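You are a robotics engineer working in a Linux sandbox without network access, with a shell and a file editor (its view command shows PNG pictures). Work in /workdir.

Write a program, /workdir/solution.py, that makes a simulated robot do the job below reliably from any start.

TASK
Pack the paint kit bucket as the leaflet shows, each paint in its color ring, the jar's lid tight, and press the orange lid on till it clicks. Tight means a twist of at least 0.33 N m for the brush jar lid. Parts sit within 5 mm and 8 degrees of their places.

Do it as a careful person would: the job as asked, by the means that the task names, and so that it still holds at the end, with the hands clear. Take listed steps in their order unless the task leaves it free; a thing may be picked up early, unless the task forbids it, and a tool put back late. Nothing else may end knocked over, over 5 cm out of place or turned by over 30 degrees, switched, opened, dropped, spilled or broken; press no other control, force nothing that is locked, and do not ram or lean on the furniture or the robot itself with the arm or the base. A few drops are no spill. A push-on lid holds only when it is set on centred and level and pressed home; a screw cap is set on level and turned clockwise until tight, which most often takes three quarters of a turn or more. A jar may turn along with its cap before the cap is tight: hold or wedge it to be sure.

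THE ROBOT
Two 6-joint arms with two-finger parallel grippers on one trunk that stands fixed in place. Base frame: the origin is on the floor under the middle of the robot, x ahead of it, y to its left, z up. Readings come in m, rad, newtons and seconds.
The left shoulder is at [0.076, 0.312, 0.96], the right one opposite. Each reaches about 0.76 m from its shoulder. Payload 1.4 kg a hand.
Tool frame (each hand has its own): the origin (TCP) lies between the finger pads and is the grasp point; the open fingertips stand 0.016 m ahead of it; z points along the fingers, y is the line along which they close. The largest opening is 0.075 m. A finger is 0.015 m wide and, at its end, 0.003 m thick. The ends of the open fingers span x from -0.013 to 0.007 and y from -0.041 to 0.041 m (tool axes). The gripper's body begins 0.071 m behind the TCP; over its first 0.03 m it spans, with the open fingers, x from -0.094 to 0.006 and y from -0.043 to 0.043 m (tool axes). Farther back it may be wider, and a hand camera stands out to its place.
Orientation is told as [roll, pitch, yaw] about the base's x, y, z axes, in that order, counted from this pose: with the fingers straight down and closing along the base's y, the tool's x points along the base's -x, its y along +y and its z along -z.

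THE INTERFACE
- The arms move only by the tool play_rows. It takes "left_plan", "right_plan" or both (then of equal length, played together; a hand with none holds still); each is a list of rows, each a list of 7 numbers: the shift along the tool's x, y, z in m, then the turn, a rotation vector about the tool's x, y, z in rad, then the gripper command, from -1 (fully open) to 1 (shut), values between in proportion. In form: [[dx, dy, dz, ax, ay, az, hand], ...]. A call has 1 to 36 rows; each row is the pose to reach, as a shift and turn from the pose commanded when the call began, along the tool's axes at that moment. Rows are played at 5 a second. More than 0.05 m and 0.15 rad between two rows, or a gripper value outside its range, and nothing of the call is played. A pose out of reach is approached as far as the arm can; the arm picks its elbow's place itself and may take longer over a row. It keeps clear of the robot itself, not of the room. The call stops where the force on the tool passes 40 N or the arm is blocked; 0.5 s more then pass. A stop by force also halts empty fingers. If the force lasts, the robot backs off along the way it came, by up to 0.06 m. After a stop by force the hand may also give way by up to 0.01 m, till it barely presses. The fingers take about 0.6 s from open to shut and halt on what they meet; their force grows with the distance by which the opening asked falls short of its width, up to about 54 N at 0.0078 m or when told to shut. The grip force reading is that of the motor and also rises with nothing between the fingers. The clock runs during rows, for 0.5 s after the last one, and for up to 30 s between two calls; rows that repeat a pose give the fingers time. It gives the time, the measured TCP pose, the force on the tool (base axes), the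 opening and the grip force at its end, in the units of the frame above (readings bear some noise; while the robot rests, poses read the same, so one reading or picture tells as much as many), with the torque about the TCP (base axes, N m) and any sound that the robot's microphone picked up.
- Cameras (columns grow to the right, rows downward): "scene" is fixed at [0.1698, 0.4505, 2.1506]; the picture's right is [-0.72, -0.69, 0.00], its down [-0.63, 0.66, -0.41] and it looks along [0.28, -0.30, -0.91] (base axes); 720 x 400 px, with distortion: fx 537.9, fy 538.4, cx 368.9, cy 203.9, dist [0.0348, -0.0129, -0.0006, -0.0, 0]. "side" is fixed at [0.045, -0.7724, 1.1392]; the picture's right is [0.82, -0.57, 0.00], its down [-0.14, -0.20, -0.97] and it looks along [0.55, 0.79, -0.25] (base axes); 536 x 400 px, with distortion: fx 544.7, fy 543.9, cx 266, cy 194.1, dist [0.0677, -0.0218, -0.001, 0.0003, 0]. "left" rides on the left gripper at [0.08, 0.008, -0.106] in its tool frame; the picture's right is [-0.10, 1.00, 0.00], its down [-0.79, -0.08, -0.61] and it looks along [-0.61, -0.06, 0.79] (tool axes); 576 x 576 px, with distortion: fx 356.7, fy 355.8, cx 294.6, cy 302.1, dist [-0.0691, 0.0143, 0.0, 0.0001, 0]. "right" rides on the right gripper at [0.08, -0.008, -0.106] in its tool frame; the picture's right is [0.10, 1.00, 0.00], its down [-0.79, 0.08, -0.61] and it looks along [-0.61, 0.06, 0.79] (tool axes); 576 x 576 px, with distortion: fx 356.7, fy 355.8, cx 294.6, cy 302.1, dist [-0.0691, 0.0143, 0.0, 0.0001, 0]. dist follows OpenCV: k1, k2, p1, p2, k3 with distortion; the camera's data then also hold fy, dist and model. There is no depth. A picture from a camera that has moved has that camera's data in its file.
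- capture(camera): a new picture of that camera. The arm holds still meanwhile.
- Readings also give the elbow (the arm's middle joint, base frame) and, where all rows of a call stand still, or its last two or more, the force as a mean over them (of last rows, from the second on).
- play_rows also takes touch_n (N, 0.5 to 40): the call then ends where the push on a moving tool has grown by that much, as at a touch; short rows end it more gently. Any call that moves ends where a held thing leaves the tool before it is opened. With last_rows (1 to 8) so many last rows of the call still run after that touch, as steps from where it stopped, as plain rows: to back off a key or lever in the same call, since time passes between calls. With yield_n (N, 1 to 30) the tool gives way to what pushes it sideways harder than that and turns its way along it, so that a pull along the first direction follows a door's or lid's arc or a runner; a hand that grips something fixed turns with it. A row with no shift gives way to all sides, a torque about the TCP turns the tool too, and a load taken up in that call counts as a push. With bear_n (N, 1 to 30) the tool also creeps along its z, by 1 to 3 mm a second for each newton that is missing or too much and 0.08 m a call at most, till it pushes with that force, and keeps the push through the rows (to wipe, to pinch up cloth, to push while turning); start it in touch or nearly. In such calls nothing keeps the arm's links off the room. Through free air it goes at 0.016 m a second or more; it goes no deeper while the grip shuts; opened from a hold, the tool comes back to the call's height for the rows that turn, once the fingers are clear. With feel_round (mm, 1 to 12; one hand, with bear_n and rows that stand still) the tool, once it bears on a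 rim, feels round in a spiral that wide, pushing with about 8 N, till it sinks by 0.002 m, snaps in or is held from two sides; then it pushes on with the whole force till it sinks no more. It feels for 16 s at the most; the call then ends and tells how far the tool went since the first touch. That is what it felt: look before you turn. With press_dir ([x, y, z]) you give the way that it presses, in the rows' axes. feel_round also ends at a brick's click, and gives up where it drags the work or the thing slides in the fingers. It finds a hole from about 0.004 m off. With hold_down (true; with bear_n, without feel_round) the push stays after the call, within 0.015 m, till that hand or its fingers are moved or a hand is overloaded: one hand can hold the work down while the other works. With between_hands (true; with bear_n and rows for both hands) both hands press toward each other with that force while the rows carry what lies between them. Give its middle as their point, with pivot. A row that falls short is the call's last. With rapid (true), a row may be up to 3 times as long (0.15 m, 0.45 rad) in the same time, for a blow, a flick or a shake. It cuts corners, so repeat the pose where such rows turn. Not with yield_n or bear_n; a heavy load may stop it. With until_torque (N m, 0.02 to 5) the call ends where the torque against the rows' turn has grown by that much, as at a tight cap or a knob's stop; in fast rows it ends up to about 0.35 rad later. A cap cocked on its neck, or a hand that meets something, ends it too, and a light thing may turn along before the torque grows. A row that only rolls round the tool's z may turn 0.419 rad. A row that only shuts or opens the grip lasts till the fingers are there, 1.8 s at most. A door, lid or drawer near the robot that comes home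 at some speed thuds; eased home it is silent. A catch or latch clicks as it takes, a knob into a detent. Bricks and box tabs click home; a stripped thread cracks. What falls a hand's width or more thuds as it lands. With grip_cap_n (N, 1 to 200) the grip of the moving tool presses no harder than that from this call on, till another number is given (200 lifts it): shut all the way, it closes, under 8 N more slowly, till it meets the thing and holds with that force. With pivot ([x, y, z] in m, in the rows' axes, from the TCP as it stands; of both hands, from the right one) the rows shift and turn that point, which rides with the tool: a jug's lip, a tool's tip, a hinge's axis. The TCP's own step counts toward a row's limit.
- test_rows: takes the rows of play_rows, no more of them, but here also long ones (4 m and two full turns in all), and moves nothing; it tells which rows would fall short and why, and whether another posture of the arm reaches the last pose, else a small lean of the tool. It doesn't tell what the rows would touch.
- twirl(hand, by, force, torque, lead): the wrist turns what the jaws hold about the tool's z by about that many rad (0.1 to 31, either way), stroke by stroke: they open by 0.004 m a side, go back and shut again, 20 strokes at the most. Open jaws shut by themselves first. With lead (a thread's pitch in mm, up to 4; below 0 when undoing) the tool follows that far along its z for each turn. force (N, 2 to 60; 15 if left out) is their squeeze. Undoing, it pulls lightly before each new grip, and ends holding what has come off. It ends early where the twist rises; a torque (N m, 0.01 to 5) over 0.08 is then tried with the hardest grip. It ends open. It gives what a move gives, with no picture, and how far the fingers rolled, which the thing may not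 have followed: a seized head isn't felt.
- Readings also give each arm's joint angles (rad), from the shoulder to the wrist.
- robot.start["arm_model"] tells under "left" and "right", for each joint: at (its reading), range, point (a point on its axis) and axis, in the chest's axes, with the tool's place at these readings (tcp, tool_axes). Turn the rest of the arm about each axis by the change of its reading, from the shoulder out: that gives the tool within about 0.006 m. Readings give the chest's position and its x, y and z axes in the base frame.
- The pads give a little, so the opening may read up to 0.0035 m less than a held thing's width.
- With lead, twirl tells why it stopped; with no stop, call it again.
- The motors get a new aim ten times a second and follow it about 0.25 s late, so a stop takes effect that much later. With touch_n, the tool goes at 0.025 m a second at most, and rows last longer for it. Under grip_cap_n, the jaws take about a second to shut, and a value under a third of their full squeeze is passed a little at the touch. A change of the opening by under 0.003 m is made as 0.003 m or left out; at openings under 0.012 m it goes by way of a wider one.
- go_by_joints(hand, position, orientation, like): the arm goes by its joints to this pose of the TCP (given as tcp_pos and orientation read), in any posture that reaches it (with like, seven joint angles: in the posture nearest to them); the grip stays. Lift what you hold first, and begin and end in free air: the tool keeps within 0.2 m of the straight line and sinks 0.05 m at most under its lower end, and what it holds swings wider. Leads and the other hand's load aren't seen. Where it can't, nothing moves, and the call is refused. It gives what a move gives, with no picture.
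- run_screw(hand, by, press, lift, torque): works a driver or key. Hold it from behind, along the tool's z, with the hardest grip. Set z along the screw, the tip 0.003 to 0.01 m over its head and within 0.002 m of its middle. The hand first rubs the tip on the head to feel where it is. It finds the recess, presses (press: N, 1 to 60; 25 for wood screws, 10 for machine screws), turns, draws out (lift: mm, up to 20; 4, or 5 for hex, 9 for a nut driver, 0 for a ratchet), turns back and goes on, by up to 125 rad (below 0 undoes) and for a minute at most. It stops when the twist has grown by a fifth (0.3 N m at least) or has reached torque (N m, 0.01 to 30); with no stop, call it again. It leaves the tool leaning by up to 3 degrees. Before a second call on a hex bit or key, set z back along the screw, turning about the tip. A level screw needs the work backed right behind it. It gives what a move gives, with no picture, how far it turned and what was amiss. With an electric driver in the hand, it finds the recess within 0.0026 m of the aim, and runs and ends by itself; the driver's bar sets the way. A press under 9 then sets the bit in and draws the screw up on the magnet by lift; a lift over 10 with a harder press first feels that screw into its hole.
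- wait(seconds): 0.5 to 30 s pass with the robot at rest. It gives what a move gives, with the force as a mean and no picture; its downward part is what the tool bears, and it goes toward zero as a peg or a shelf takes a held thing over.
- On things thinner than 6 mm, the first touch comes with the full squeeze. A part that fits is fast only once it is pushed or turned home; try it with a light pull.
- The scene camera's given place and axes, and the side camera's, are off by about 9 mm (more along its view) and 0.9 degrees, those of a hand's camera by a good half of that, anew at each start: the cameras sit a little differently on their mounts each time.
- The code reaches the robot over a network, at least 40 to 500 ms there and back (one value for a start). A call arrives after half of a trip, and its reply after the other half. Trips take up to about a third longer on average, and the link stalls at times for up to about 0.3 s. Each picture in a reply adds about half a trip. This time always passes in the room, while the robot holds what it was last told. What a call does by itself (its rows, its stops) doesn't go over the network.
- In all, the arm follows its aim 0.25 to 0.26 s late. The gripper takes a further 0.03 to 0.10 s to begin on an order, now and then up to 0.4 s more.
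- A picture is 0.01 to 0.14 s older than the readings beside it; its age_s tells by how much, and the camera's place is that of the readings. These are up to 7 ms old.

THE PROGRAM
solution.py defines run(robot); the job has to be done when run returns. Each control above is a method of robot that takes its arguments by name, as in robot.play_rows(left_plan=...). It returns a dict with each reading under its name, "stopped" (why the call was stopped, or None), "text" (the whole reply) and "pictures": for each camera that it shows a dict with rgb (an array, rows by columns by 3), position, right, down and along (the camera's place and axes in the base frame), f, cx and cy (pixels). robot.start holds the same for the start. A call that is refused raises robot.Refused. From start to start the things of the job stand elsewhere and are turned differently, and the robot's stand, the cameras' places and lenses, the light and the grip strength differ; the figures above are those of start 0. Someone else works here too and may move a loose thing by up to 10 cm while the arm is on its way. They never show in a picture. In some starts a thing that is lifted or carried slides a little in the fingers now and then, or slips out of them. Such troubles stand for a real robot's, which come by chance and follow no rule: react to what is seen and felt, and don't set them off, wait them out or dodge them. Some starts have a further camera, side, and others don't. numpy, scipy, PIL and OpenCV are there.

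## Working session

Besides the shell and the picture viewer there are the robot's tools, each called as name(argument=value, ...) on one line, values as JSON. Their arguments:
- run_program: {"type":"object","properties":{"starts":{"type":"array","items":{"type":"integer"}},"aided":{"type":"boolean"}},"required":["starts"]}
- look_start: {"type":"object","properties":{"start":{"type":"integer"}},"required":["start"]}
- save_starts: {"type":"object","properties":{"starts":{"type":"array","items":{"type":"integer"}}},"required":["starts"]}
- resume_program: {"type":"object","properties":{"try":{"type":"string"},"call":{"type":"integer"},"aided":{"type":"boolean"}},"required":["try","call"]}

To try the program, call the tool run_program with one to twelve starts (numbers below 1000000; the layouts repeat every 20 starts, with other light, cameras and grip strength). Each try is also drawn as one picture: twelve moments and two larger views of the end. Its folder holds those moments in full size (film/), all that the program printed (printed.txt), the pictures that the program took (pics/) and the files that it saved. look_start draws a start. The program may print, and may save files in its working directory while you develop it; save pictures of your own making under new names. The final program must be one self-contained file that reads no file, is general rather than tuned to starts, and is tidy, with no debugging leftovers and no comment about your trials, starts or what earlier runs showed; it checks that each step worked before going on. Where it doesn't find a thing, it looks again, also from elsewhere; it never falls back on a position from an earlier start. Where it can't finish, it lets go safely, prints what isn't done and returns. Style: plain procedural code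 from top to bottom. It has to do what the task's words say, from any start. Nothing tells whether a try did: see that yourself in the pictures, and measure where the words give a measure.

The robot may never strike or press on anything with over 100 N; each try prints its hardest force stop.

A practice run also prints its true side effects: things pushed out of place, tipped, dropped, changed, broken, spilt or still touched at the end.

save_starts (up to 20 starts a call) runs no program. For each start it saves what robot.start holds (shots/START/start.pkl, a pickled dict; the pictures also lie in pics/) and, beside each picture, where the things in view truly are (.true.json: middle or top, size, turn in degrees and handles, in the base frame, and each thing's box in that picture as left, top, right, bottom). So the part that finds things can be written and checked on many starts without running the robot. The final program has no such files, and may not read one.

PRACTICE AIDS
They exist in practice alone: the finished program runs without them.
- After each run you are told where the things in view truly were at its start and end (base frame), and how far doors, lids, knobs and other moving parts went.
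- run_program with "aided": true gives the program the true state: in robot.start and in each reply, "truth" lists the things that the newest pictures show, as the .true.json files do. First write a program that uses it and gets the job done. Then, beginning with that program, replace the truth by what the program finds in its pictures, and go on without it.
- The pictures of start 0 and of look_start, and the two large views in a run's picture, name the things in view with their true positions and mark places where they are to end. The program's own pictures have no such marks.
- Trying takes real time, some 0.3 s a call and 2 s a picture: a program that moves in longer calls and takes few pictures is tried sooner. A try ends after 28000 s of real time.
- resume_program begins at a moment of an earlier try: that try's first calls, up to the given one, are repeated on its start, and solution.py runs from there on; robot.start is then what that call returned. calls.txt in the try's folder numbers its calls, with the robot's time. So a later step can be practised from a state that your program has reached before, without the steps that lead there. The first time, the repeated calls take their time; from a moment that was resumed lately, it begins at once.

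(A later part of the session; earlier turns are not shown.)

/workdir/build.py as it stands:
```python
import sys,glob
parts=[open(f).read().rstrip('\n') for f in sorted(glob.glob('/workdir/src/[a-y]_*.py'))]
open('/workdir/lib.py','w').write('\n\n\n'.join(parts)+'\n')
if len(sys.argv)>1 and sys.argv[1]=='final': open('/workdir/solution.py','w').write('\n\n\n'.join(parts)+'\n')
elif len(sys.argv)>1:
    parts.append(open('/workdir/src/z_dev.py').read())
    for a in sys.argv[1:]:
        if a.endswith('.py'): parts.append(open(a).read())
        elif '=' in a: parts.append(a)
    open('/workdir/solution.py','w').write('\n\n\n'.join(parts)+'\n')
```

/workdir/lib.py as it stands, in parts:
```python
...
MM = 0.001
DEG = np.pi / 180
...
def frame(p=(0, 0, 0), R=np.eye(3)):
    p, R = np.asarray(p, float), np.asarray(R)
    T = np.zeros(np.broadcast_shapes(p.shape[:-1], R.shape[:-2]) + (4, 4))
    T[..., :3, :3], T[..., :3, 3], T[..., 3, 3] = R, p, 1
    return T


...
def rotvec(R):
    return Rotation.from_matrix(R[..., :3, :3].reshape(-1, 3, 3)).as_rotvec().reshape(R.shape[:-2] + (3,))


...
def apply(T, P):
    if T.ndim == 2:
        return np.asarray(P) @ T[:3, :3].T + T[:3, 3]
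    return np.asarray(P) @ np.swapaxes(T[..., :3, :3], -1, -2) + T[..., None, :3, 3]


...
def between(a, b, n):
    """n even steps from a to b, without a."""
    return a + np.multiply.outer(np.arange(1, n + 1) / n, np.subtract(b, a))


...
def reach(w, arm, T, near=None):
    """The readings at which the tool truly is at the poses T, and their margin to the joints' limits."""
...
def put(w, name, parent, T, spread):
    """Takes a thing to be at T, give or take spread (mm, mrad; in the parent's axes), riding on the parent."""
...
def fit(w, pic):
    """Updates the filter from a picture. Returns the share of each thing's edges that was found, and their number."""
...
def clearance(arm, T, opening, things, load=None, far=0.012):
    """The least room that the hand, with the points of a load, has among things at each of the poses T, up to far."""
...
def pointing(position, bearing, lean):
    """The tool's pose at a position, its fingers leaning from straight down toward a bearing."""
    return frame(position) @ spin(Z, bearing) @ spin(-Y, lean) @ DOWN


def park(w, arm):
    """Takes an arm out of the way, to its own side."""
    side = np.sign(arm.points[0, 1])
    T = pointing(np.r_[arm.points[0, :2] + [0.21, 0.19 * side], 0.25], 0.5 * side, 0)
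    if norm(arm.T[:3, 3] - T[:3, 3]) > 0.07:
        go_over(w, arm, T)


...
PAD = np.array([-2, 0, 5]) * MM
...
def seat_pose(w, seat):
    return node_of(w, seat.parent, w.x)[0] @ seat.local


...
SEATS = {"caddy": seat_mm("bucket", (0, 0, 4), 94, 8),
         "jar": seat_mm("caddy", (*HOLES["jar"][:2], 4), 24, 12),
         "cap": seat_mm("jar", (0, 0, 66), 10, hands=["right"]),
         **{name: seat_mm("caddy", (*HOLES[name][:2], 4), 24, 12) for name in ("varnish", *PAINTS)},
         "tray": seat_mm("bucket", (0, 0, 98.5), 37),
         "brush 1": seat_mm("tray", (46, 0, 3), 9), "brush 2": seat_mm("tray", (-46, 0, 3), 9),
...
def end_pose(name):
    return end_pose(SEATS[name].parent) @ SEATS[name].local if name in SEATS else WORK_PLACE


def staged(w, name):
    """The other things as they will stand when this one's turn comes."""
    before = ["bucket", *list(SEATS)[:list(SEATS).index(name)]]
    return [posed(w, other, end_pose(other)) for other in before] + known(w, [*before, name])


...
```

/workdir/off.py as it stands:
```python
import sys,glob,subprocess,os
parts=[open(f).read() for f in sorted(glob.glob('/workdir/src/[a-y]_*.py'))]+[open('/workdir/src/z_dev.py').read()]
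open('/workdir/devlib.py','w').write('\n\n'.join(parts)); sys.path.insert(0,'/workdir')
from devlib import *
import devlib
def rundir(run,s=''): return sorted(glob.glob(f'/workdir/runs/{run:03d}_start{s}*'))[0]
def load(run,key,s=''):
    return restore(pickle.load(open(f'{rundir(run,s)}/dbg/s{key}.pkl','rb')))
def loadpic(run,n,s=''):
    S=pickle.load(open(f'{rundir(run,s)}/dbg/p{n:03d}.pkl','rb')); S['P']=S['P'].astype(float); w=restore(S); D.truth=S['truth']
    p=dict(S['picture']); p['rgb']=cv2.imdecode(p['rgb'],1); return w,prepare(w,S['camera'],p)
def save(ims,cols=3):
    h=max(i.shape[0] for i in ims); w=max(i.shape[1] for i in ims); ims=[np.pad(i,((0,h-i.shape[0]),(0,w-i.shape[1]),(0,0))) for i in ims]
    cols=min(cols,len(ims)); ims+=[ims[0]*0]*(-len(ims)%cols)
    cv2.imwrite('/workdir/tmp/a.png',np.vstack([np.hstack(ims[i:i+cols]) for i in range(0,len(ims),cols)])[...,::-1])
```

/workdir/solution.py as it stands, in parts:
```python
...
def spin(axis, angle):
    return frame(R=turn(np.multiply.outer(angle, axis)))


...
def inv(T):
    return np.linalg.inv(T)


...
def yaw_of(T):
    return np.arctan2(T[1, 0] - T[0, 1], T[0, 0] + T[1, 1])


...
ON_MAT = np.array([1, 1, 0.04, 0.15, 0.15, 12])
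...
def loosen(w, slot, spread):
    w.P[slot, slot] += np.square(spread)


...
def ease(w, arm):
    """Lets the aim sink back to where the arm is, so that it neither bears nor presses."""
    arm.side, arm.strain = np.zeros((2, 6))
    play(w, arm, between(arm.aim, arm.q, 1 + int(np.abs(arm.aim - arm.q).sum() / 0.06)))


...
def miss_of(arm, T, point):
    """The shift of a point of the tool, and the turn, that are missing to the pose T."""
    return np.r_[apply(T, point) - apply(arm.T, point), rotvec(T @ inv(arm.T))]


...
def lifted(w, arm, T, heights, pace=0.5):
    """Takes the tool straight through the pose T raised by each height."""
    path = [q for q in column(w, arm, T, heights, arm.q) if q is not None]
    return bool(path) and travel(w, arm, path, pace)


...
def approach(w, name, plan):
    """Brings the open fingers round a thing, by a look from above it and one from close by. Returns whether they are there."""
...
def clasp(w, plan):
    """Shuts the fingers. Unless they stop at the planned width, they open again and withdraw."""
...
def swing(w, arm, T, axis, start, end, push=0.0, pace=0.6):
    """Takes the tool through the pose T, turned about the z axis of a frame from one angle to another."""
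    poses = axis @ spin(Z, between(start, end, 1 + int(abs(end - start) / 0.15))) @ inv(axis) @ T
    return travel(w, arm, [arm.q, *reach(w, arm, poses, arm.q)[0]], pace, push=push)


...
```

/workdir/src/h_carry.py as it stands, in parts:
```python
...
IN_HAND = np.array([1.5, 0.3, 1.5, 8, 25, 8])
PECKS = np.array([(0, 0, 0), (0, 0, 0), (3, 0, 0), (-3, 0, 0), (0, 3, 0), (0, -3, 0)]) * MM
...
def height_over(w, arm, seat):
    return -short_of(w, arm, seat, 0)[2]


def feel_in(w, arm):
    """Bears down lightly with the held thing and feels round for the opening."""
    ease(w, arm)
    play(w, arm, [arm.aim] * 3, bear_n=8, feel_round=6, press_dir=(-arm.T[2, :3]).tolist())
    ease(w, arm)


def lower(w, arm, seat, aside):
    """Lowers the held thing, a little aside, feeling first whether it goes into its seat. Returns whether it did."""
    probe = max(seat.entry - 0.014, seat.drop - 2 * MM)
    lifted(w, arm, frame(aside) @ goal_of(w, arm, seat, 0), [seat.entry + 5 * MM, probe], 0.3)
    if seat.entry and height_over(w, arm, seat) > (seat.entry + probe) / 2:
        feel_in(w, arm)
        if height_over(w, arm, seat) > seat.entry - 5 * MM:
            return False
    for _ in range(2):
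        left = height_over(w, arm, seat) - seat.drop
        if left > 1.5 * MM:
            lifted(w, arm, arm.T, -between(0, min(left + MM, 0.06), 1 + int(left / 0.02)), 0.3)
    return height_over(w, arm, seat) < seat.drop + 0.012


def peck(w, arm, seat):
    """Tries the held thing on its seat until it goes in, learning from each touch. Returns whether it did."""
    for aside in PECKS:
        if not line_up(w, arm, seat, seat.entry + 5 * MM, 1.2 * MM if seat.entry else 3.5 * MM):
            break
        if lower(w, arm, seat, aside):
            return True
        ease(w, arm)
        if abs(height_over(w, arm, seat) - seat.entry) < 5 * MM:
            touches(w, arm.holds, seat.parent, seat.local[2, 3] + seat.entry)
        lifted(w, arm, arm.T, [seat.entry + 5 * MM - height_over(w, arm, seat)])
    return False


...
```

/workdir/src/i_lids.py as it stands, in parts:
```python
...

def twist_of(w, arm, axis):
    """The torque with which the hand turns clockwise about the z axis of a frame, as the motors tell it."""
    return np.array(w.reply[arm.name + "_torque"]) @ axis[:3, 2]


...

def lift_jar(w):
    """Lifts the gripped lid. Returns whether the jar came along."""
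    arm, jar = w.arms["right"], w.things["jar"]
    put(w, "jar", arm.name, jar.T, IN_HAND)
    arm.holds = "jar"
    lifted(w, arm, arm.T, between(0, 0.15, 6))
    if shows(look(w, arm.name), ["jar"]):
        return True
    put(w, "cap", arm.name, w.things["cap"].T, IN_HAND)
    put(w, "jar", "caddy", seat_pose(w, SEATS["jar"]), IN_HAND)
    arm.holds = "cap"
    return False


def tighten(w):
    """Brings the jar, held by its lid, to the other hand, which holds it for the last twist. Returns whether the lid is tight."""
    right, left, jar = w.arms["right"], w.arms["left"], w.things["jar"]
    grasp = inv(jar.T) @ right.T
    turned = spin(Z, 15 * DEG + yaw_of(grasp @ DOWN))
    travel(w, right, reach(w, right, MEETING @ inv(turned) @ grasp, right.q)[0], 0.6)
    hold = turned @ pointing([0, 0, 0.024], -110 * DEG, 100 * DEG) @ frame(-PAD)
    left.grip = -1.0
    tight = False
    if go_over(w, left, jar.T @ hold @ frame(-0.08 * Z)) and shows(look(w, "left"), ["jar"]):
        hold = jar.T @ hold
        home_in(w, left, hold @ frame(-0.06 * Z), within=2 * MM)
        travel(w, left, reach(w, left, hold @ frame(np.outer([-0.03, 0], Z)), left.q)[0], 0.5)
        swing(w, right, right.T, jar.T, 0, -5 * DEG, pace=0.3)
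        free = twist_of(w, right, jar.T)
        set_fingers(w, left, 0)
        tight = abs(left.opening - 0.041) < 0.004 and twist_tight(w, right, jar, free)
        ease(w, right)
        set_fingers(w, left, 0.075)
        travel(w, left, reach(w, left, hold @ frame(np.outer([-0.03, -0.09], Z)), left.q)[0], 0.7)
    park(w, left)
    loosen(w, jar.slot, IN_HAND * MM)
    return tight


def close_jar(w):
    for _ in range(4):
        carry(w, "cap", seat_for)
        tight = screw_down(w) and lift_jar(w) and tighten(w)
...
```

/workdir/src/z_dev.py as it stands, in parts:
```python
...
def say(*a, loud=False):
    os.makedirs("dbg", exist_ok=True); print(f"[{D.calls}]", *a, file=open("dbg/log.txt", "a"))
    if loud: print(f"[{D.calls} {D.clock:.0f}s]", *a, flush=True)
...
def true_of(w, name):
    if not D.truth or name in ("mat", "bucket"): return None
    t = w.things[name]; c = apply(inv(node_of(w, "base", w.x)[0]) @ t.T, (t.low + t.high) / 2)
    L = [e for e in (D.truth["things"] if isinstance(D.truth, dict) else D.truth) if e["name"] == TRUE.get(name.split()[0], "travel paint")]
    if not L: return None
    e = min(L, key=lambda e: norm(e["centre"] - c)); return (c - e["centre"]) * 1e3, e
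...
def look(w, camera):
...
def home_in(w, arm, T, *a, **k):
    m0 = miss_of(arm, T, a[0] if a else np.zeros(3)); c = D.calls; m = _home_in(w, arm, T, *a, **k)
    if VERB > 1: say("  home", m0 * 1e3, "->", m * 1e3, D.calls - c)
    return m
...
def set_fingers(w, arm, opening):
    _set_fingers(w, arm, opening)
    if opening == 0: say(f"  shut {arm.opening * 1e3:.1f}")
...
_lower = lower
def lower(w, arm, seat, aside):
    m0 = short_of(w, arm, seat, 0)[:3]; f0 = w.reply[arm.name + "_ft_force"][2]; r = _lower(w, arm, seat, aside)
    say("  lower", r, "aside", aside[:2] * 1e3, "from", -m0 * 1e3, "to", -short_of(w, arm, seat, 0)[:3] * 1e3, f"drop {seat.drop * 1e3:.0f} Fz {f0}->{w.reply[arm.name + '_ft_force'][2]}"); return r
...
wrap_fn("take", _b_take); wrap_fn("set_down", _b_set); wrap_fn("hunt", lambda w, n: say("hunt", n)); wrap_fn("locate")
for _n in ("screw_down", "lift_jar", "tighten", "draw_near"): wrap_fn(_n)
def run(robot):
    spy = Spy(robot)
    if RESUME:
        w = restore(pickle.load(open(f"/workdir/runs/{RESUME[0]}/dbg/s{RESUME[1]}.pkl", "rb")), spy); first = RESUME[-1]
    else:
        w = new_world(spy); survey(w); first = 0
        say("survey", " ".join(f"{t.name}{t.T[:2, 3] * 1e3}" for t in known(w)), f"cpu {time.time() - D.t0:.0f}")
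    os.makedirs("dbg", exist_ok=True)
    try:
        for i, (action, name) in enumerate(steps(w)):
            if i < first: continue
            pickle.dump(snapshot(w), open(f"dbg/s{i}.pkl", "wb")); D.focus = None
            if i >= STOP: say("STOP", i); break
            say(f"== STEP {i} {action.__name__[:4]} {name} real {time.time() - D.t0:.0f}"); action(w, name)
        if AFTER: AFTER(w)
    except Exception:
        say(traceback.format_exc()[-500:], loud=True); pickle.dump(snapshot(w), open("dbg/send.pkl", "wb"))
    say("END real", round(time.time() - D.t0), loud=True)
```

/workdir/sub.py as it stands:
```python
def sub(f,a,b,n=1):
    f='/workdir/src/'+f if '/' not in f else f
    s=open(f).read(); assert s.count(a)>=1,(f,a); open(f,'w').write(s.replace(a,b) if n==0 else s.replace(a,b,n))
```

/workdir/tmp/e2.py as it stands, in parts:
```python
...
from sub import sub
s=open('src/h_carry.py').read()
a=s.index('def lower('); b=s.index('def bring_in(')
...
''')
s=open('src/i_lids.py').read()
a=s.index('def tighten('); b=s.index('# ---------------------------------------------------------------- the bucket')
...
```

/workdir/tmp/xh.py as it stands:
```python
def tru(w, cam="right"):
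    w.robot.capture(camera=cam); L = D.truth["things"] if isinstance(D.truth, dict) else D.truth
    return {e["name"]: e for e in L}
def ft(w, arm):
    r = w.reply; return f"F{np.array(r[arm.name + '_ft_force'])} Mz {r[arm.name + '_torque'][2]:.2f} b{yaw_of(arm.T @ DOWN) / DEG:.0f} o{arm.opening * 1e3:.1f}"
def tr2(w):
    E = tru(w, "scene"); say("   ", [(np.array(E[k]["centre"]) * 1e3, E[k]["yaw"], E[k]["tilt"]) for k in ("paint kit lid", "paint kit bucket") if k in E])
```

```bash
cd /workdir && python - <<'E'
import sys; sys.path.insert(0,'/workdir')
from sub import sub
sub('./sm','''    elif t.startswith('!'): o+='{'+t[2:70]+'} \'''','''    elif t.startswith('feel'): o+='f'
    elif t.startswith(('screw_down','lift_jar','tighten','draw_near')): o+=t.replace(' -> ',':').replace(':True','').replace(':None','')+' '
    elif t.startswith('!'): o+='{'+t[2:90]+'} ' if 'feel_round' not in t else \'\'''')
E
./lg 26 | cut -c1-200 | head -70
```

```text
[353] == STEP 16 pack cap real 0
[353] take cap at [564.9 -426.8 -0.1] right merit 4.9 lean 10 bearing 90
[357] look 94 r all 0.76 | cap 0.69/65 err [-5.2 -4.8 1.9] tilt 0.0/0
[361] look 95 r all 0.72 | cap 0.74/68 err [-5.2 -4.9 1.8] tilt 0.0/0
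[366] shut 43.9
[366] take -> True
[366] set cap w 43.9 on jar [415.1 -90.9 73.9]
[370] look 96 r all 0.73 | cap 0.58/48 err [1.2 0.6 1.6] rel tilt 4.6/6
[372] look 97 r all 0.76 | cap 0.58/48 err [1.1 0.7 -0.1] rel tilt 0.8/2
[376] look 98 r all 0.74 | cap 0.54/48 err [1.8 2. -0.7] rel tilt 0.4/2
[381] look 99 r all 0.75 | cap 0.60/48 err [1.5 1.3 -1.7] rel tilt 0.9/2
[386] look 100 r all 0.76 | cap 0.56/48 err [1.6 1.5 -1.9] rel tilt 0.4/1
[390] feel moved [6.3 4.5 -0.6]
[390] lower False aside [0. 0.] from [-0.4 -0.7 14.1] to [6.3 3.8 5.6] drop 0 Fz -0.4->8.3
[393] look 101 r all 0.62 low:jar0.0/46 | cap 0.60/47 err [5.2 3.5 2.9] rel tilt 2.1/2
[398] look 102 r all 0.76 | cap 0.62/48 err [1.8 1.2 12.3] rel tilt 0.5/2
[399] lower True aside [0. 0.] from [0.9 0. 13.3] to [0.3 0.8 0.8] drop 0 Fz 0.4->1.2
[403] look 103 r all 0.66 | cap 0.65/68 err [1.5 1.5 -0.3] rel tilt 1.6/0
[403] set_down -> True
[407] look 104 r all 0.71 | cap 0.70/66 err [1.5 1.5 -0.3] rel tilt 1.7/0
[411] look 105 r all 0.60 | cap 0.58/65 err [1.3 1.5 -0.3] rel tilt 1.8/0
[416] look 106 r all 0.62 | cap 0.56/66 err [1.3 1.6 -0.3] rel tilt 1.8/0
[417] shut 43.6
[422] shut 42.6
[427] shut 41.3
[432] shut 40.6
[437] shut 40.9
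[442] shut 33.7
[444] screw_down -> False
[448] look 107 r all 0.27 low:bucket0.4/158,caddy0.1/326,jar0.3/37 | cap 0.68/62 err [3.6 4.9 1.8] rel tilt 2.6/0
[451] look 108 r all 0.59 low:jar0.3/33 | cap 0.71/45 err [2.8 5.5 -5.2] rel tilt 2.6/0
[453] look 109 r all 0.68 | cap 0.70/46 err [2.9 4.3 -3.5] rel tilt 2.3/0
[454] shut 43.9
[459] shut 43.2
[464] shut 41.3
[469] shut 38.9
[474] shut 40.3
[479] shut 41.6
[484] shut 40.9
[489] shut 37.3
[494] shut 40.6
[499] shut 38.3
[504] shut 40.3
[509] shut 40.3
[510] look 110 r all 0.43 low:caddy0.3/110,jar0.1/34 | cap 0.65/20 err [2.3 5.3 -0.8] rel tilt 1.1/3
[510] screw_down -> True
[512] look 111 r all 0.73 low:jar0.1/53 | cap 0.52/27 err [3.5 5.1 0.1] rel tilt 6.2/5
[512] lift_jar -> False
[512] real {time.time() - D.t0:.0f}"); action(w, name)
 ~~~~~~^^^^^^^^^
 File "solution.py", line 1716, in pack
 close_jar(w)
 ~~~~~~~~~^^^
 File "solution.py", line 1610, in close_jar
 carry(w, "cap", seat_for)
 ~~~~~^^^^^^^^^^^^^^^^^^^^
 File "solution.py", line 1511, in carry
 raise RuntimeError(f"the {name} could not be brought to its place")
RuntimeError: the cap could not be brought to its place

[512] END real 313
```

```bash
cd /workdir && python m.py 26 100 101 106 107 110 111; cat > tmp/q5.py <<'E'
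import sys; sys.path.insert(0,'/workdir')
from off import *
for run,ns in ((26,(96,97,99,100,102,104,106)),(25,range(97,125,3))):
  for n in ns:
    try: w,pic=loadpic(run,n)
    except: continue
    S=fit(w,pic); e={k:true_of(w,k) for k in ('cap','jar','caddy')}
    if all(e.values()): print(run,n,*[f"{k} {e[k][0]-e['caddy'][0]} {S.get(k,(0,0))[0]:.2f}" for k in ('cap','jar')], 'jar tilt',rotvec(w.things['jar'].T)[:2]/DEG, e['jar'][1]['tilt'])
E
python tmp/q5.py
```

```text
26 96 cap [-0.1  0.6  2.6] 0.58 jar [-1.3  0.1  1. ] 0.48 jar tilt [-0.4 -0.3] 0
26 97 cap [-0.2  0.9  0.8] 0.58 jar [-1.3  0.2  0.9] 0.00 jar tilt [-0.3 -0.2] 0
26 99 cap [ 0.1  1.5 -1. ] 0.60 jar [-1.4  0.2  0.7] 0.54 jar tilt [-0.2 -0.2] 0
26 100 cap [ 0.2  1.7 -1.2] 0.56 jar [-1.4  0.2  0.7] 0.00 jar tilt [-0.2 -0.2] 0
26 102 cap [-0.2  1.6 -1.3] 0.62 jar [ -2.    0.4 -13.6] 0.00 jar tilt [-0.2 -0.3] 2
26 104 cap [-0.9  1.3 -0.8] 0.70 jar [-2.3 -0.2 -0.5] 0.00 jar tilt [-0.4  0.1] 0
26 106 cap [-0.1  1.4 -0.8] 0.56 jar [-1.4 -0.1 -0.5] 0.00 jar tilt [-0.5 -0. ] 0
25 97 cap [-0.4  1.   0.8] 0.62 jar [-1.1  0.3  0.4] 0.00 jar tilt [-0.7 -0.6] 0
25 100 cap [ 0.2  1.5 -0.6] 0.58 jar [ -0.2   0.5 -12.9] 0.00 jar tilt [-0.6 -0.6] 1
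25 103 cap [-0.7  1.5 -0.8] 0.62 jar [ -0.2   0.6 -15.2] 0.00 jar tilt [-0.5 -0.8] 1
25 106 cap [-0.3  1.6 -1.1] 0.60 jar [ -1.2   0.6 -17.3] 0.00 jar tilt [-0.5 -0.8] 1
25 109 cap [ 0.1  2.7 -1.6] 0.60 jar [  0.9   1.6 -16.3] 0.00 jar tilt [-0.4 -0.8] 1
```

View /workdir/tmp/a.png

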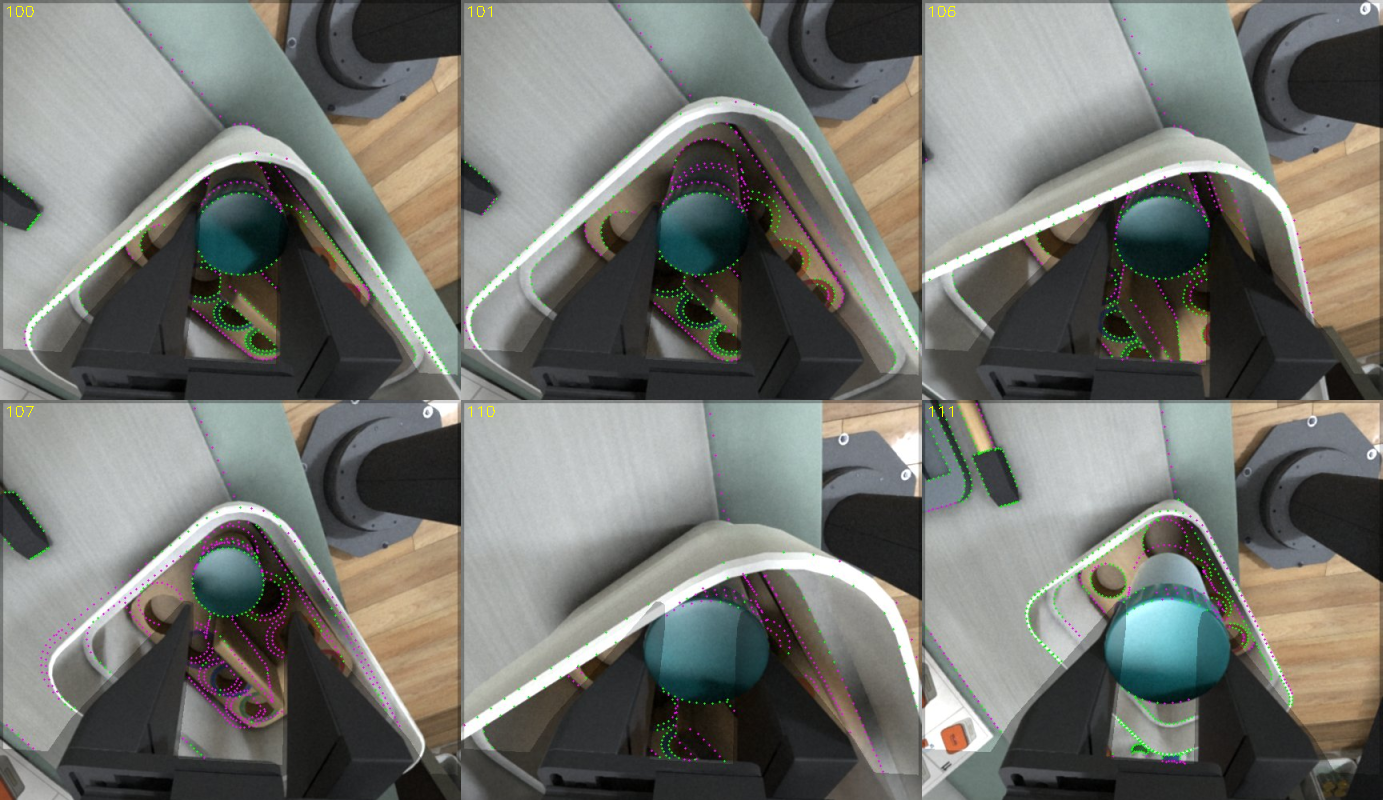

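```bash
cd /workdir && cat > tmp/q6.py <<'E'
import sys; sys.path.insert(0,'/workdir')
from off import *
w=load(15,16); arm=w.arms['right']
then=staged(w,'cap'); C=end_pose('cap'); things=[t for t in then if t.name in('bucket','caddy')]
B=np.arange(-15,120,7.5); print('b',B)
for z in (12,15):
 for lean in (-15,-8,0,8,15):
  for o in (0.045,0.051):
    T=pointing(apply(C,[0,0,z*MM]),B*DEG,lean*DEG)@frame(-PAD)
    print(z,lean,o,np.round(clearance(arm,T,o,things)*1e3).astype(int), (reach(w,arm,T)[1]>0.07).astype(int).sum())
E
python tmp/q6.py
```

```text
b [-15.   -7.5   0.    7.5  15.   22.5  30.   37.5  45.   52.5  60.   67.5  75.   82.5  90.   97.5 105.  112.5]
12 -15 0.045 [-1 -1 -1  0  0  0  0  0  4  8  6  3  2  0  0 -1 -1 -1] 18
12 -15 0.051 [-2 -1 -1 -1 -1  0  0  0  4  5  3  1  0 -1 -1 -1 -2 -2] 18
12 -8 0.045 [-1 -1 -1 -1  0  0  2  4  6  5  3  1  0  0  0 -1 -1 -1] 18
12 -8 0.051 [-1 -1 -1 -1 -1 -1  0  2  5  3  1  0 -1 -1 -1 -1 -1 -1] 18
12 0 0.045 [-1  0 -1 -1 -1 -1 -1  0  2  2  0 -1 -1 -1  0  1 -1 -1] 18
12 0 0.051 [-1 -1 -1 -1 -1 -1 -1 -1  1 -1 -1 -1 -1 -1 -1 -1 -1 -1] 18
12 8 0.045 [ 0 -1 -1 -1 -1 -1 -1 -1 -1 -1 -1 -1 -1 -1 -1  0  0 -1] 18
12 8 0.051 [-1 -1 -1 -1 -1 -1 -1 -1 -1 -1 -1 -1 -1 -1 -1 -1 -1 -1] 18
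12 15 0.045 [-1 -1 -1 -1 -1 -1 -1 -1 -1 -1 -1 -1 -1 -1 -1 -1 -1 -1] 18
12 15 0.051 [-1 -1 -1 -1 -1 -1 -1 -1 -1 -1 -1 -1 -1 -1 -1 -1 -1 -1] 18
15 -15 0.045 [-1 -1  0  0  1  3  3  3  4  8  6  4  3  1  1 -1 -1 -1] 17
15 -15 0.051 [-2 -1 -1 -1 -1  0  2  3  4  5  4  2  0  0 -1 -1 -1 -2] 17
15 -8 0.045 [-1 -1  0  0  0  1  3  4  7  6  3  2  1  1  1  0 -1 -1] 18
15 -8 0.051 [-1 -1 -1 -1 -1 -1  0  3  5  4  2  0 -1 -1 -1 -1 -1 -1] 18
15 0 0.045 [-1  1 -1 -1 -1 -1  0  1  3  2  1  0  0  0  1  2 -1 -1] 18
15 0 0.051 [-1 -1 -1 -1 -1 -1 -1 -1  2  0 -1 -1 -1 -1 -1 -1 -1 -1] 18
15 8 0.045 [ 0  0 -1 -1 -1 -1 -1 -1 -1 -1 -1 -1 -1 -1  0  0  0 -1] 18
15 8 0.051 [-1 -1 -1 -1 -1 -1 -1 -1 -1 -1 -1 -1 -1 -1 -1 -1 -1 -1] 18
15 15 0.045 [-1 -1 -1 -1 -1 -1 -1 -1 -1 -1 -1 -1 -1 -1 -1 -1 -1 -1] 18
15 15 0.051 [-1 -1 -1 -1 -1 -1 -1 -1 -1 -1 -1 -1 -1 -1 -1 -1 -1 -1] 18
```

```bash
cd /workdir && cat > tmp/x2.py <<'E'
def rel(w):
    E = tru(w, "right"); c, j, b = E.get("brush jar lid"), E.get("brush jar"), E.get("paint caddy")
    return " ".join(f"{n} {np.array(e['centre']) * 1e3} y{e['yaw']} t{e['tilt']}" for n, e in (("cap", c), ("jar", j), ("cad", b)) if e)
def screw_down(w):
    arm, cap = w.arms["right"], w.things["cap"]
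    say(rel(w))
    for k in range(7):
        tool = pointing(apply(cap.T, [0, 0, 0.0135]), yaw_of(w.things["bucket"].T) + 62 * DEG, -12 * DEG) @ frame(-PAD)
        plan = Record(arm=arm, tool=tool, width=0.045, opening=0.051)
        if k == 0: approach(w, "cap", plan)
        else: home_in(w, arm, tool, PAD, 1.2 * MM)
        say("homed", rel(w))
        clasp(w, plan)
        axis = frame(cap.T[:3, 3])
        swing(w, arm, tool, axis, 0, -26 * DEG, push=8); say("turned", ft(w, arm), miss_of(arm, axis @ spin(Z, -26 * DEG) @ inv(axis) @ tool, PAD)[:3] * 1e3, rel(w))
        ease(w, arm); T = arm.T
        lifted(w, arm, T, [0.016]); say("LIFTED", rel(w))
        lifted(w, arm, T, [0.008, 0], 0.3)
        ease(w, arm); set_fingers(w, arm, 0.051)
        swing(w, arm, tool, axis, -26 * DEG, -4 * DEG)
        loosen(w, w.things["bucket"].slot, 1.5 * MM * ON_MAT); look(w, "right")
    raise RuntimeError("done")
E
python build.py dev VERB=1 "RESUME=('015_start0',16)" tmp/xh.py tmp/x2.py; sed -i 's/say(traceback.format_exc()\[-500:\], loud=True)/say(traceback.format_exc()[-700:]); print(traceback.format_exc()[-120:])/' src/z_dev.py solution.py
```

```text
(no output)
```

resume_program(try="015_start0", call=353, aided=true)

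```text
start 0: the program ran to its end; ended at 817 s after 128 calls; force stops 0; side effects: none; picture: runs/027_start0/film.png
truly, at the start (base frame, m): paint caddy middle [0.505, -0.29, 0.791], turned -90.0 degrees; travel paint middle [0.455, 0.253, 0.79], turned -16.0 degrees; travel paint middle [0.525, 0.385, 0.79], turned 95.0 degrees; travel paint middle [0.455, 0.385, 0.79], turned -90.0 degrees; travel paint middle [0.525, 0.253, 0.79], turned 169.0 degrees; travel paint middle [0.455, 0.187, 0.79], turned 21.0 degrees; travel paint middle [0.455, 0.319, 0.79], turned -53.0 degrees; varnish bottle middle [0.525, 0.319, 0.79], turned -10.0 degrees; brush jar middle [0.525, 0.187, 0.787], turned -90.0 degrees; brush tray middle [0.68, -0.295, 0.766], turned -90.0 degrees; short foam brush middle [0.445, -0.01, 0.757], turned -90.0 degrees; sponge dauber middle [0.45, -0.14, 0.764], turned -90.0 degrees; short foam brush middle [0.5, -0.01, 0.757], turned -90.0 degrees; sponge dauber middle [0.515, -0.14, 0.764], turned -90.0 degrees; brush jar lid middle [0.455, 0.13, 0.757], turned -90.0 degrees; paint kit lid middle [0.665, 0.285, 0.768], turned -90.0 degrees
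truly, at the end (base frame, m): paint caddy middle [0.452, -0.026, 0.795], turned -92.0 degrees; travel paint middle [0.455, 0.253, 0.79], turned -16.0 degrees; travel paint middle [0.525, 0.385, 0.79], turned 95.0 degrees; travel paint middle [0.455, 0.385, 0.79], turned -90.0 degrees; travel paint middle [0.525, 0.253, 0.79], turned 169.0 degrees; travel paint middle [0.455, 0.187, 0.79], turned 21.0 degrees; travel paint middle [0.455, 0.319, 0.79], turned -53.0 degrees; varnish bottle middle [0.525, 0.319, 0.79], turned -10.0 degrees; brush jar middle [0.412, -0.093, 0.795], turned -150.0 degrees; brush tray middle [0.68, -0.295, 0.766], turned -90.0 degrees; short foam brush middle [0.574, -0.252, 0.757], turned -89.0 degrees; sponge dauber middle [0.412, -0.395, 0.764], turned -90.0 degrees; short foam brush middle [0.452, -0.43, 0.757], turned -178.0 degrees; sponge dauber middle [0.458, -0.395, 0.764], turned -40.0 degrees; brush jar lid middle [0.412, -0.093, 0.83], turned -7.0 degrees; paint kit lid middle [0.665, 0.285, 0.768], turned -90.0 degrees
         ~~~~~~~~~~^^^
  File "solution.py", line 1883, in screw_down
    raise RuntimeError("done")
RuntimeError: done

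[481 817s] END real 167
```

```bash
cd /workdir && ./lg 27 | cut -c1-220 | sed -n '/set cap/,$p' | grep -v "look" | head -60
```

```text
[363] set cap w 43.9 on jar [415.1 -90.8 73.9]
[370] lower True aside [0. 0.] from [0. 0.5 14.9] to [-0.5 -0.6 0.1] drop 0 Fz 0.7->2.7
[374] set_down -> True
[375] cap [417. -90. 831.] y162.0 t0 jar [417. -90. 795.] y-106.0 t0 cad [454. -23. 795.] y-91.0 t0
[386] homed cap [416. -90. 831.] y162.0 t0 jar [416. -90. 795.] y-106.0 t0 cad [454. -23. 795.] y-91.0 t0
[387] shut 43.6
[389] turned F[-4.8 -2.3 8.4] Mz 0.08 b35 o43.6 [-1.4 -0.5 1.3] cap [416. -90. 831.] y137.0 t0 jar [416. -90. 795.] y-109.0 t0 cad [454. -23. 795.] y-91.0 t0
[392] LIFTED cap [416. -89. 837.] y137.0 t0 jar [416. -89. 801.] y-109.0 t0 cad [454. -23. 795.] y-91.0 t0
[401] homed cap [418. -90. 831.] y143.0 t0 jar [418. -90. 795.] y-103.0 t0 cad [455. -24. 795.] y-91.0 t0
[402] shut 43.6
[404] turned F[-1.2 -0.3 7.7] Mz 0.08 b35 o43.6 [-0.5 -0.8 3. ] cap [417. -90. 831.] y117.0 t1 jar [416. -90. 795.] y-114.0 t1 cad [455. -24. 795.] y-91.0 t0
[407] LIFTED cap [418. -89. 841.] y117.0 t1 jar [418. -89. 804.] y-114.0 t1 cad [455. -24. 795.] y-91.0 t0
[414] homed cap [416. -91. 831.] y117.0 t0 jar [416. -91. 795.] y-114.0 t0 cad [455. -24. 795.] y-91.0 t0
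[415] shut 43.6
[417] turned F[-4.3 -2.7 6.3] Mz 0.08 b35 o43.6 [-1.4 -0.1 2.9] cap [416. -91. 831.] y92.0 t0 jar [416. -91. 795.] y-118.0 t0 cad [455. -24. 795.] y-91.0 t0
[420] LIFTED cap [418. -90. 840.] y92.0 t0 jar [418. -90. 804.] y-118.0 t0 cad [455. -24. 795.] y-91.0 t0
[427] homed cap [416. -91. 831.] y93.0 t0 jar [416. -91. 795.] y-117.0 t0 cad [455. -24. 795.] y-91.0 t0
[428] shut 43.9
[430] turned F[-3.8 -2.8 4.7] Mz 0.09 b35 o43.9 [-1.5 -1.4 3.1] cap [415. -90. 831.] y69.0 t0 jar [416. -90. 795.] y-128.0 t0 cad [455. -24. 795.] y-91.0 t0
[433] LIFTED cap [416. -89. 840.] y68.0 t0 jar [416. -89. 804.] y-128.0 t0 cad [455. -24. 795.] y-91.0 t0
[440] homed cap [416. -90. 831.] y68.0 t0 jar [416. -90. 795.] y-128.0 t0 cad [455. -24. 795.] y-91.0 t0
[441] shut 43.6
[443] turned F[-4.8 -2.4 5.2] Mz 0.06 b35 o43.6 [-1.3 -0.5 3. ] cap [416. -90. 830.] y43.0 t0 jar [416. -90. 795.] y-133.0 t0 cad [455. -24. 795.] y-91.0 t0
[446] LIFTED cap [416. -90. 840.] y43.0 t0 jar [417. -90. 805.] y-133.0 t0 cad [455. -24. 795.] y-91.0 t0
[454] homed cap [416. -90. 830.] y44.0 t0 jar [416. -90. 795.] y-133.0 t0 cad [454. -24. 795.] y-91.0 t0
[455] shut 43.9
[457] turned F[-3.1 -2.8 8.3] Mz 0.05 b35 o43.9 [-1.3 -0.4 1.7] cap [415. -91. 830.] y18.0 t0 jar [415. -91. 795.] y-138.0 t0 cad [454. -24. 795.] y-92.0 t0
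[460] LIFTED cap [415. -90. 840.] y18.0 t0 jar [415. -91. 805.] y-139.0 t0 cad [454. -24. 795.] y-92.0 t0
[470] homed cap [413. -92. 830.] y17.0 t0 jar [413. -92. 795.] y-139.0 t0 cad [452. -25. 795.] y-92.0 t0
[471] shut 43.9
[473] turned F[1. 0.3 7.3] Mz 0.07 b35 o43.9 [-1. 1.3 3.1] cap [413. -93. 830.] y-8.0 t0 jar [414. -93. 795.] y-152.0 t0 cad [452. -25. 795.] y-92.0 t0
[476] LIFTED cap [415. -92. 840.] y-8.0 t0 jar [415. -92. 805.] y-152.0 t0 cad [452. -25. 795.] y-92.0 t0
[481] Traceback (most recent call last):
 File "solution.py", line 1838, in run
 say(f"== STEP {i} {action.__name__[:4]} {name} real {time.time() - D.t0:.0f}"); action(w, name)
 ~~~~~~^^^^^^^^^
 File "solution.py", line 1716, in pack
 close_jar(w)
 ~~~~~~~~~^^^
 File "solution.py", line 1611, in close_jar
 tight = screw_down(w) and lift_jar(w) and tighten(w)
 ~~~~~~~~~~^^^
 File "solution.py", line 1883, in screw_down
 raise RuntimeError("done")
RuntimeError: done

[481] END real 167
```

```bash
cd /workdir
cat > tmp/e3.py <<'E'
import sys,re; sys.path.insert(0,'/workdir')
from sub import sub
s=open('src/i_lids.py').read()
a=s.index('def screw_down('); b=s.index('def twist_of(')
s=s[:a]+'''def stroke_start(w):
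    """The tool's pose on the jar's lid from which it has room for one stroke between the bucket's walls."""
    return pointing(apply(w.things["cap"].T, [0, 0, 0.0135]), yaw_of(w.things["bucket"].T) + 62 * DEG, -12 * DEG) @ frame(-PAD)


def screw_down(w):
    """Turns the lid down in short strokes, pressing so that the jar stays. Returns whether the fingers still hold it."""
    arm, cap, stroke = w.arms["right"], w.things["cap"], 26 * DEG
    plan = Record(arm=arm, tool=stroke_start(w), width=0.045, opening=0.051)
    if not approach(w, "cap", plan) or not clasp(w, plan):
        return False
    for _ in range(11):
        tool, axis = stroke_start(w), frame(cap.T[:3, 3])
        swing(w, arm, tool, axis, 0, -stroke, push=13)
        ease(w, arm)
        set_fingers(w, arm, plan.opening)
        swing(w, arm, tool, axis, -stroke, -4 * DEG)
        loosen(w, w.things["bucket"].slot, 1.5 * MM * ON_MAT)
        look(w, arm.name)
        home_in(w, arm, stroke_start(w), PAD, 1.5 * MM)
        if not clasp(w, plan):
            return False
    put(w, "cap", "jar", w.things["jar"].T @ frame(0.064 * Z), ON_MAT * 0.3)
    return True


'''+s[b:]
a=s.index('def lift_jar('); b=s.index('def tighten(')
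s=s[:a]+s[b:]
s=s.replace('''    """Brings the jar, held by its lid, to the other hand, which holds it for the last twist. Returns whether the lid is tight."""
    right, left, jar = w.arms["right"], w.arms["left"], w.things["jar"]
    grasp = inv(jar.T) @ right.T
''','''    """Lifts the jar by its lid to the other hand, which holds it for the last twist. Returns whether the lid is tight."""
    right, left, jar = w.arms["right"], w.arms["left"], w.things["jar"]
    put(w, "jar", "right", jar.T, IN_HAND)
    right.holds, grasp = "jar", inv(jar.T) @ right.T
    lifted(w, right, right.T, between(0, 0.15, 6))
''')
s=s.replace('''    park(w, left)
    loosen(w, jar.slot, IN_HAND * MM)
''','''        loosen(w, jar.slot, IN_HAND * MM)
    else:
        put(w, "cap", "right", w.things["cap"].T, IN_HAND)
        put(w, "jar", "caddy", seat_pose(w, SEATS["jar"]), IN_HAND)
        right.holds = "cap"
    park(w, left)
''')
s=s.replace('screw_down(w) and lift_jar(w) and tighten(w)','screw_down(w) and tighten(w)')
open('src/i_lids.py','w').write(s)
sub('src/z_dev.py','"lift_jar", ','"twist_tight", ')
sub('src/h_carry.py','''def lower(w, arm, seat, aside):''','''def lower(w, arm, seat, aside, feel):''')
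sub('src/h_carry.py','''        feel_in(w, arm)
        if height_over(w, arm, seat) > seat.entry - 5 * MM:''','''        if feel:
            feel_in(w, arm)
        if not feel or height_over(w, arm, seat) > seat.entry - 5 * MM:''')
sub('src/h_carry.py','''    for aside in PECKS:''','''    for k, aside in enumerate(PECKS):''')
sub('src/h_carry.py','''lower(w, arm, seat, aside):
            return''','''lower(w, arm, seat, aside, k > 0):
            return''')
sub('src/z_dev.py','def lower(w, arm, seat, aside):','def lower(w, arm, seat, aside, feel):')
sub('src/z_dev.py','_lower(w, arm, seat, aside)','_lower(w, arm, seat, aside, feel)')
E
python tmp/e3.py; python build.py dev VERB=1 "RESUME=('015_start0',16)" tmp/xh.py
```

```text
(no output)
```

resume_program(try="015_start0", call=353, aided=true)

```text
start 0: the program ran to its end; ended at 2059 s after 844 calls; force stops 0; side effects: none; picture: runs/028_start0/film.png
truly, at the start (base frame, m): paint caddy middle [0.505, -0.29, 0.791], turned -90.0 degrees; travel paint middle [0.455, 0.253, 0.79], turned -16.0 degrees; travel paint middle [0.525, 0.385, 0.79], turned 95.0 degrees; travel paint middle [0.455, 0.385, 0.79], turned -90.0 degrees; travel paint middle [0.525, 0.253, 0.79], turned 169.0 degrees; travel paint middle [0.455, 0.187, 0.79], turned 21.0 degrees; travel paint middle [0.455, 0.319, 0.79], turned -53.0 degrees; varnish bottle middle [0.525, 0.319, 0.79], turned -10.0 degrees; brush jar middle [0.525, 0.187, 0.787], turned -90.0 degrees; brush tray middle [0.68, -0.295, 0.766], turned -90.0 degrees; short foam brush middle [0.445, -0.01, 0.757], turned -90.0 degrees; sponge dauber middle [0.45, -0.14, 0.764], turned -90.0 degrees; short foam brush middle [0.5,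 -0.01, 0.757], turned -90.0 degrees; sponge dauber middle [0.515, -0.14, 0.764], turned -90.0 degrees; brush jar lid middle [0.455, 0.13, 0.757], turned -90.0 degrees; paint kit lid middle [0.665, 0.285, 0.768], turned -90.0 degrees
truly, at the end (base frame, m): paint caddy middle [0.473, -0.049, 0.795], turned -89.0 degrees; travel paint middle [0.433, 0.019, 0.798], turned -60.0 degrees; travel paint middle [0.434, -0.026, 0.798], turned -6.0 degrees; travel paint middle [0.435, -0.072, 0.798], turned 169.0 degrees; travel paint middle [0.511, -0.071, 0.798], turned -99.0 degrees; varnish bottle middle [0.513, -0.116, 0.798], turned -73.0 degrees; brush tray middle [0.474, -0.048, 0.864], turned -90.0 degrees; short foam brush middle [0.428, -0.05, 0.859], turned -90.0 degrees; short foam brush middle [0.519, -0.049, 0.859], turned -91.0 degrees; sponge dauber middle [0.475, -0.112, 0.866], turned -39.0 degrees; brush jar lid middle [0.438, -0.119, 0.829], turned -90.0 degrees; paint kit lid middle [0.473, -0.048, 0.893], turned -90.0 degrees
the jar's lid is tight: 0.59 N m
[1197 2059s] END real 1504
```

```bash
cd /workdir && ./sm 28; ./lg 28 | sed -n '/STEP 29/,$p' | cut -c1-230
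```

```text
#### /workdir/runs/028_start0

16 cap [353] R10/90 xfv screw_down tighten xfv 
18 yellow [602] L22/-3 xfv 
20 red [699] L8/-0 v 
21 purple [738] L30/1 xv 
22 blue [787] L30/-4 v 
23 green [825] L22/-4 xv 
24 tray [889] R30/-1 xSET-FAIL[916] hunt bucket xv 
25 brush 1 [956] R22/2 v 
26 brush 2 [979] R0/91 xfv 
27 dauber 1 [1034] R10/-0 xv 
28 dauber 2 [1084] R8/0 v 
29 lid [1124] draw_near L30/-90 v {play_rows {} heard: snap} END real 1504 

[1124] == STEP 29 pack lid real 1374
[1128] look 248 l all 0.78
[1137] look 249 l all 0.79
[1137] draw_near -> None
[1137] take lid at [486.2 278.9 -0.4] left merit 5.3 lean 30 bearing -90
[1141] look 250 l all 0.77 | lid 0.73/144 err [3.3 -0.8 -3.6] tilt 0.0/0
[1147] look 251 l all 0.77 | lid 0.78/126 err [3.2 -1.2 -3.5] tilt 0.1/0
[1149] shut 13.2
[1149] take -> True
[1153] look 252 l all 0.87 | lid 0.87/97 err [-0.1 -1.7 -2.4] rel tilt 2.3/2
[1159] look 253 l all 0.92 | lid 0.90/98 err [-0.3 -2.5 -2.3] rel tilt 0.5/0
[1164] look 254 l all 0.90 | lid 0.88/97 err [-0. -2.8 -1.9] rel tilt 0.2/0
[1169] look 255 l all 0.91 | lid 0.90/98 err [-0.6 -2.1 -2.1] rel tilt 0.3/0
[1174] look 256 l all 0.91 | lid 0.89/97 err [-0.2 -2.6 -2.3] rel tilt 0.8/1
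[1179] lower True aside [0. 0.] from [2. -0.1 16.8] to [-0.8 -2.5 1.3] drop 0 Fz -2.2->2.3
[1179] seat True
[1180] [(array([473., -48., 895.]), -90.0, 0), (array([473., -48., 816.]), -90.0, 0)]
[1181] 8 [1.3 2.1 0.5 4.6 -2.7 4.5] F[-0.4 0.8 5.3] Mz 0.00 b-91 o13.2
[1182] [(array([473., -48., 895.]), -90.0, 0), (array([473., -48., 816.]), -90.0, 0)]
[1183] 14 [1.5 0.7 2.8 -2.4 -0.9 4.2] F[4.8 -1.8 12.5] Mz 0.01 b-91 o13.2
[1184] [(array([473., -48., 894.]), -90.0, 0), (array([473., -48., 816.]), -90.0, 0)]
[1185] 20 [2. -0.1 3.9 -6.6 -3.5 3.3] F[1.1 -0.7 16.7] Mz 0.01 b-91 o13.2
[1186] [(array([473., -47., 894.]), -90.0, 0), (array([473., -48., 816.]), -90.0, 0)]
[1187] ! play_rows {} heard: snap
[1187] 26 [3.4 -1.7 7.8 -13.8 -8.6 3.5] F[3. -0.9 22.7] Mz -0.05 b-91 o13.2
[1188] [(array([473., -48., 893.]), -90.0, 0), (array([473., -48., 816.]), -90.0, 0)]
[1189] 32 [4.1 -2.2 9.1 -17.8 -11.9 3.8] F[1.1 -0.7 27.3] Mz -0.01 b-91 o13.2
[1190] [(array([473., -48., 893.]), -90.0, 0), (array([473., -48., 816.]), -90.0, 0)]
[1194] look 257 l all 0.91 | lid 0.88/115 err [-0.1 -1.6 -3. ] rel tilt 0.2/0
[1195] [(array([473., -48., 893.]), -90.0, 0), (array([473., -48., 816.]), -90.0, 0)]
[1197] END real 1504
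```

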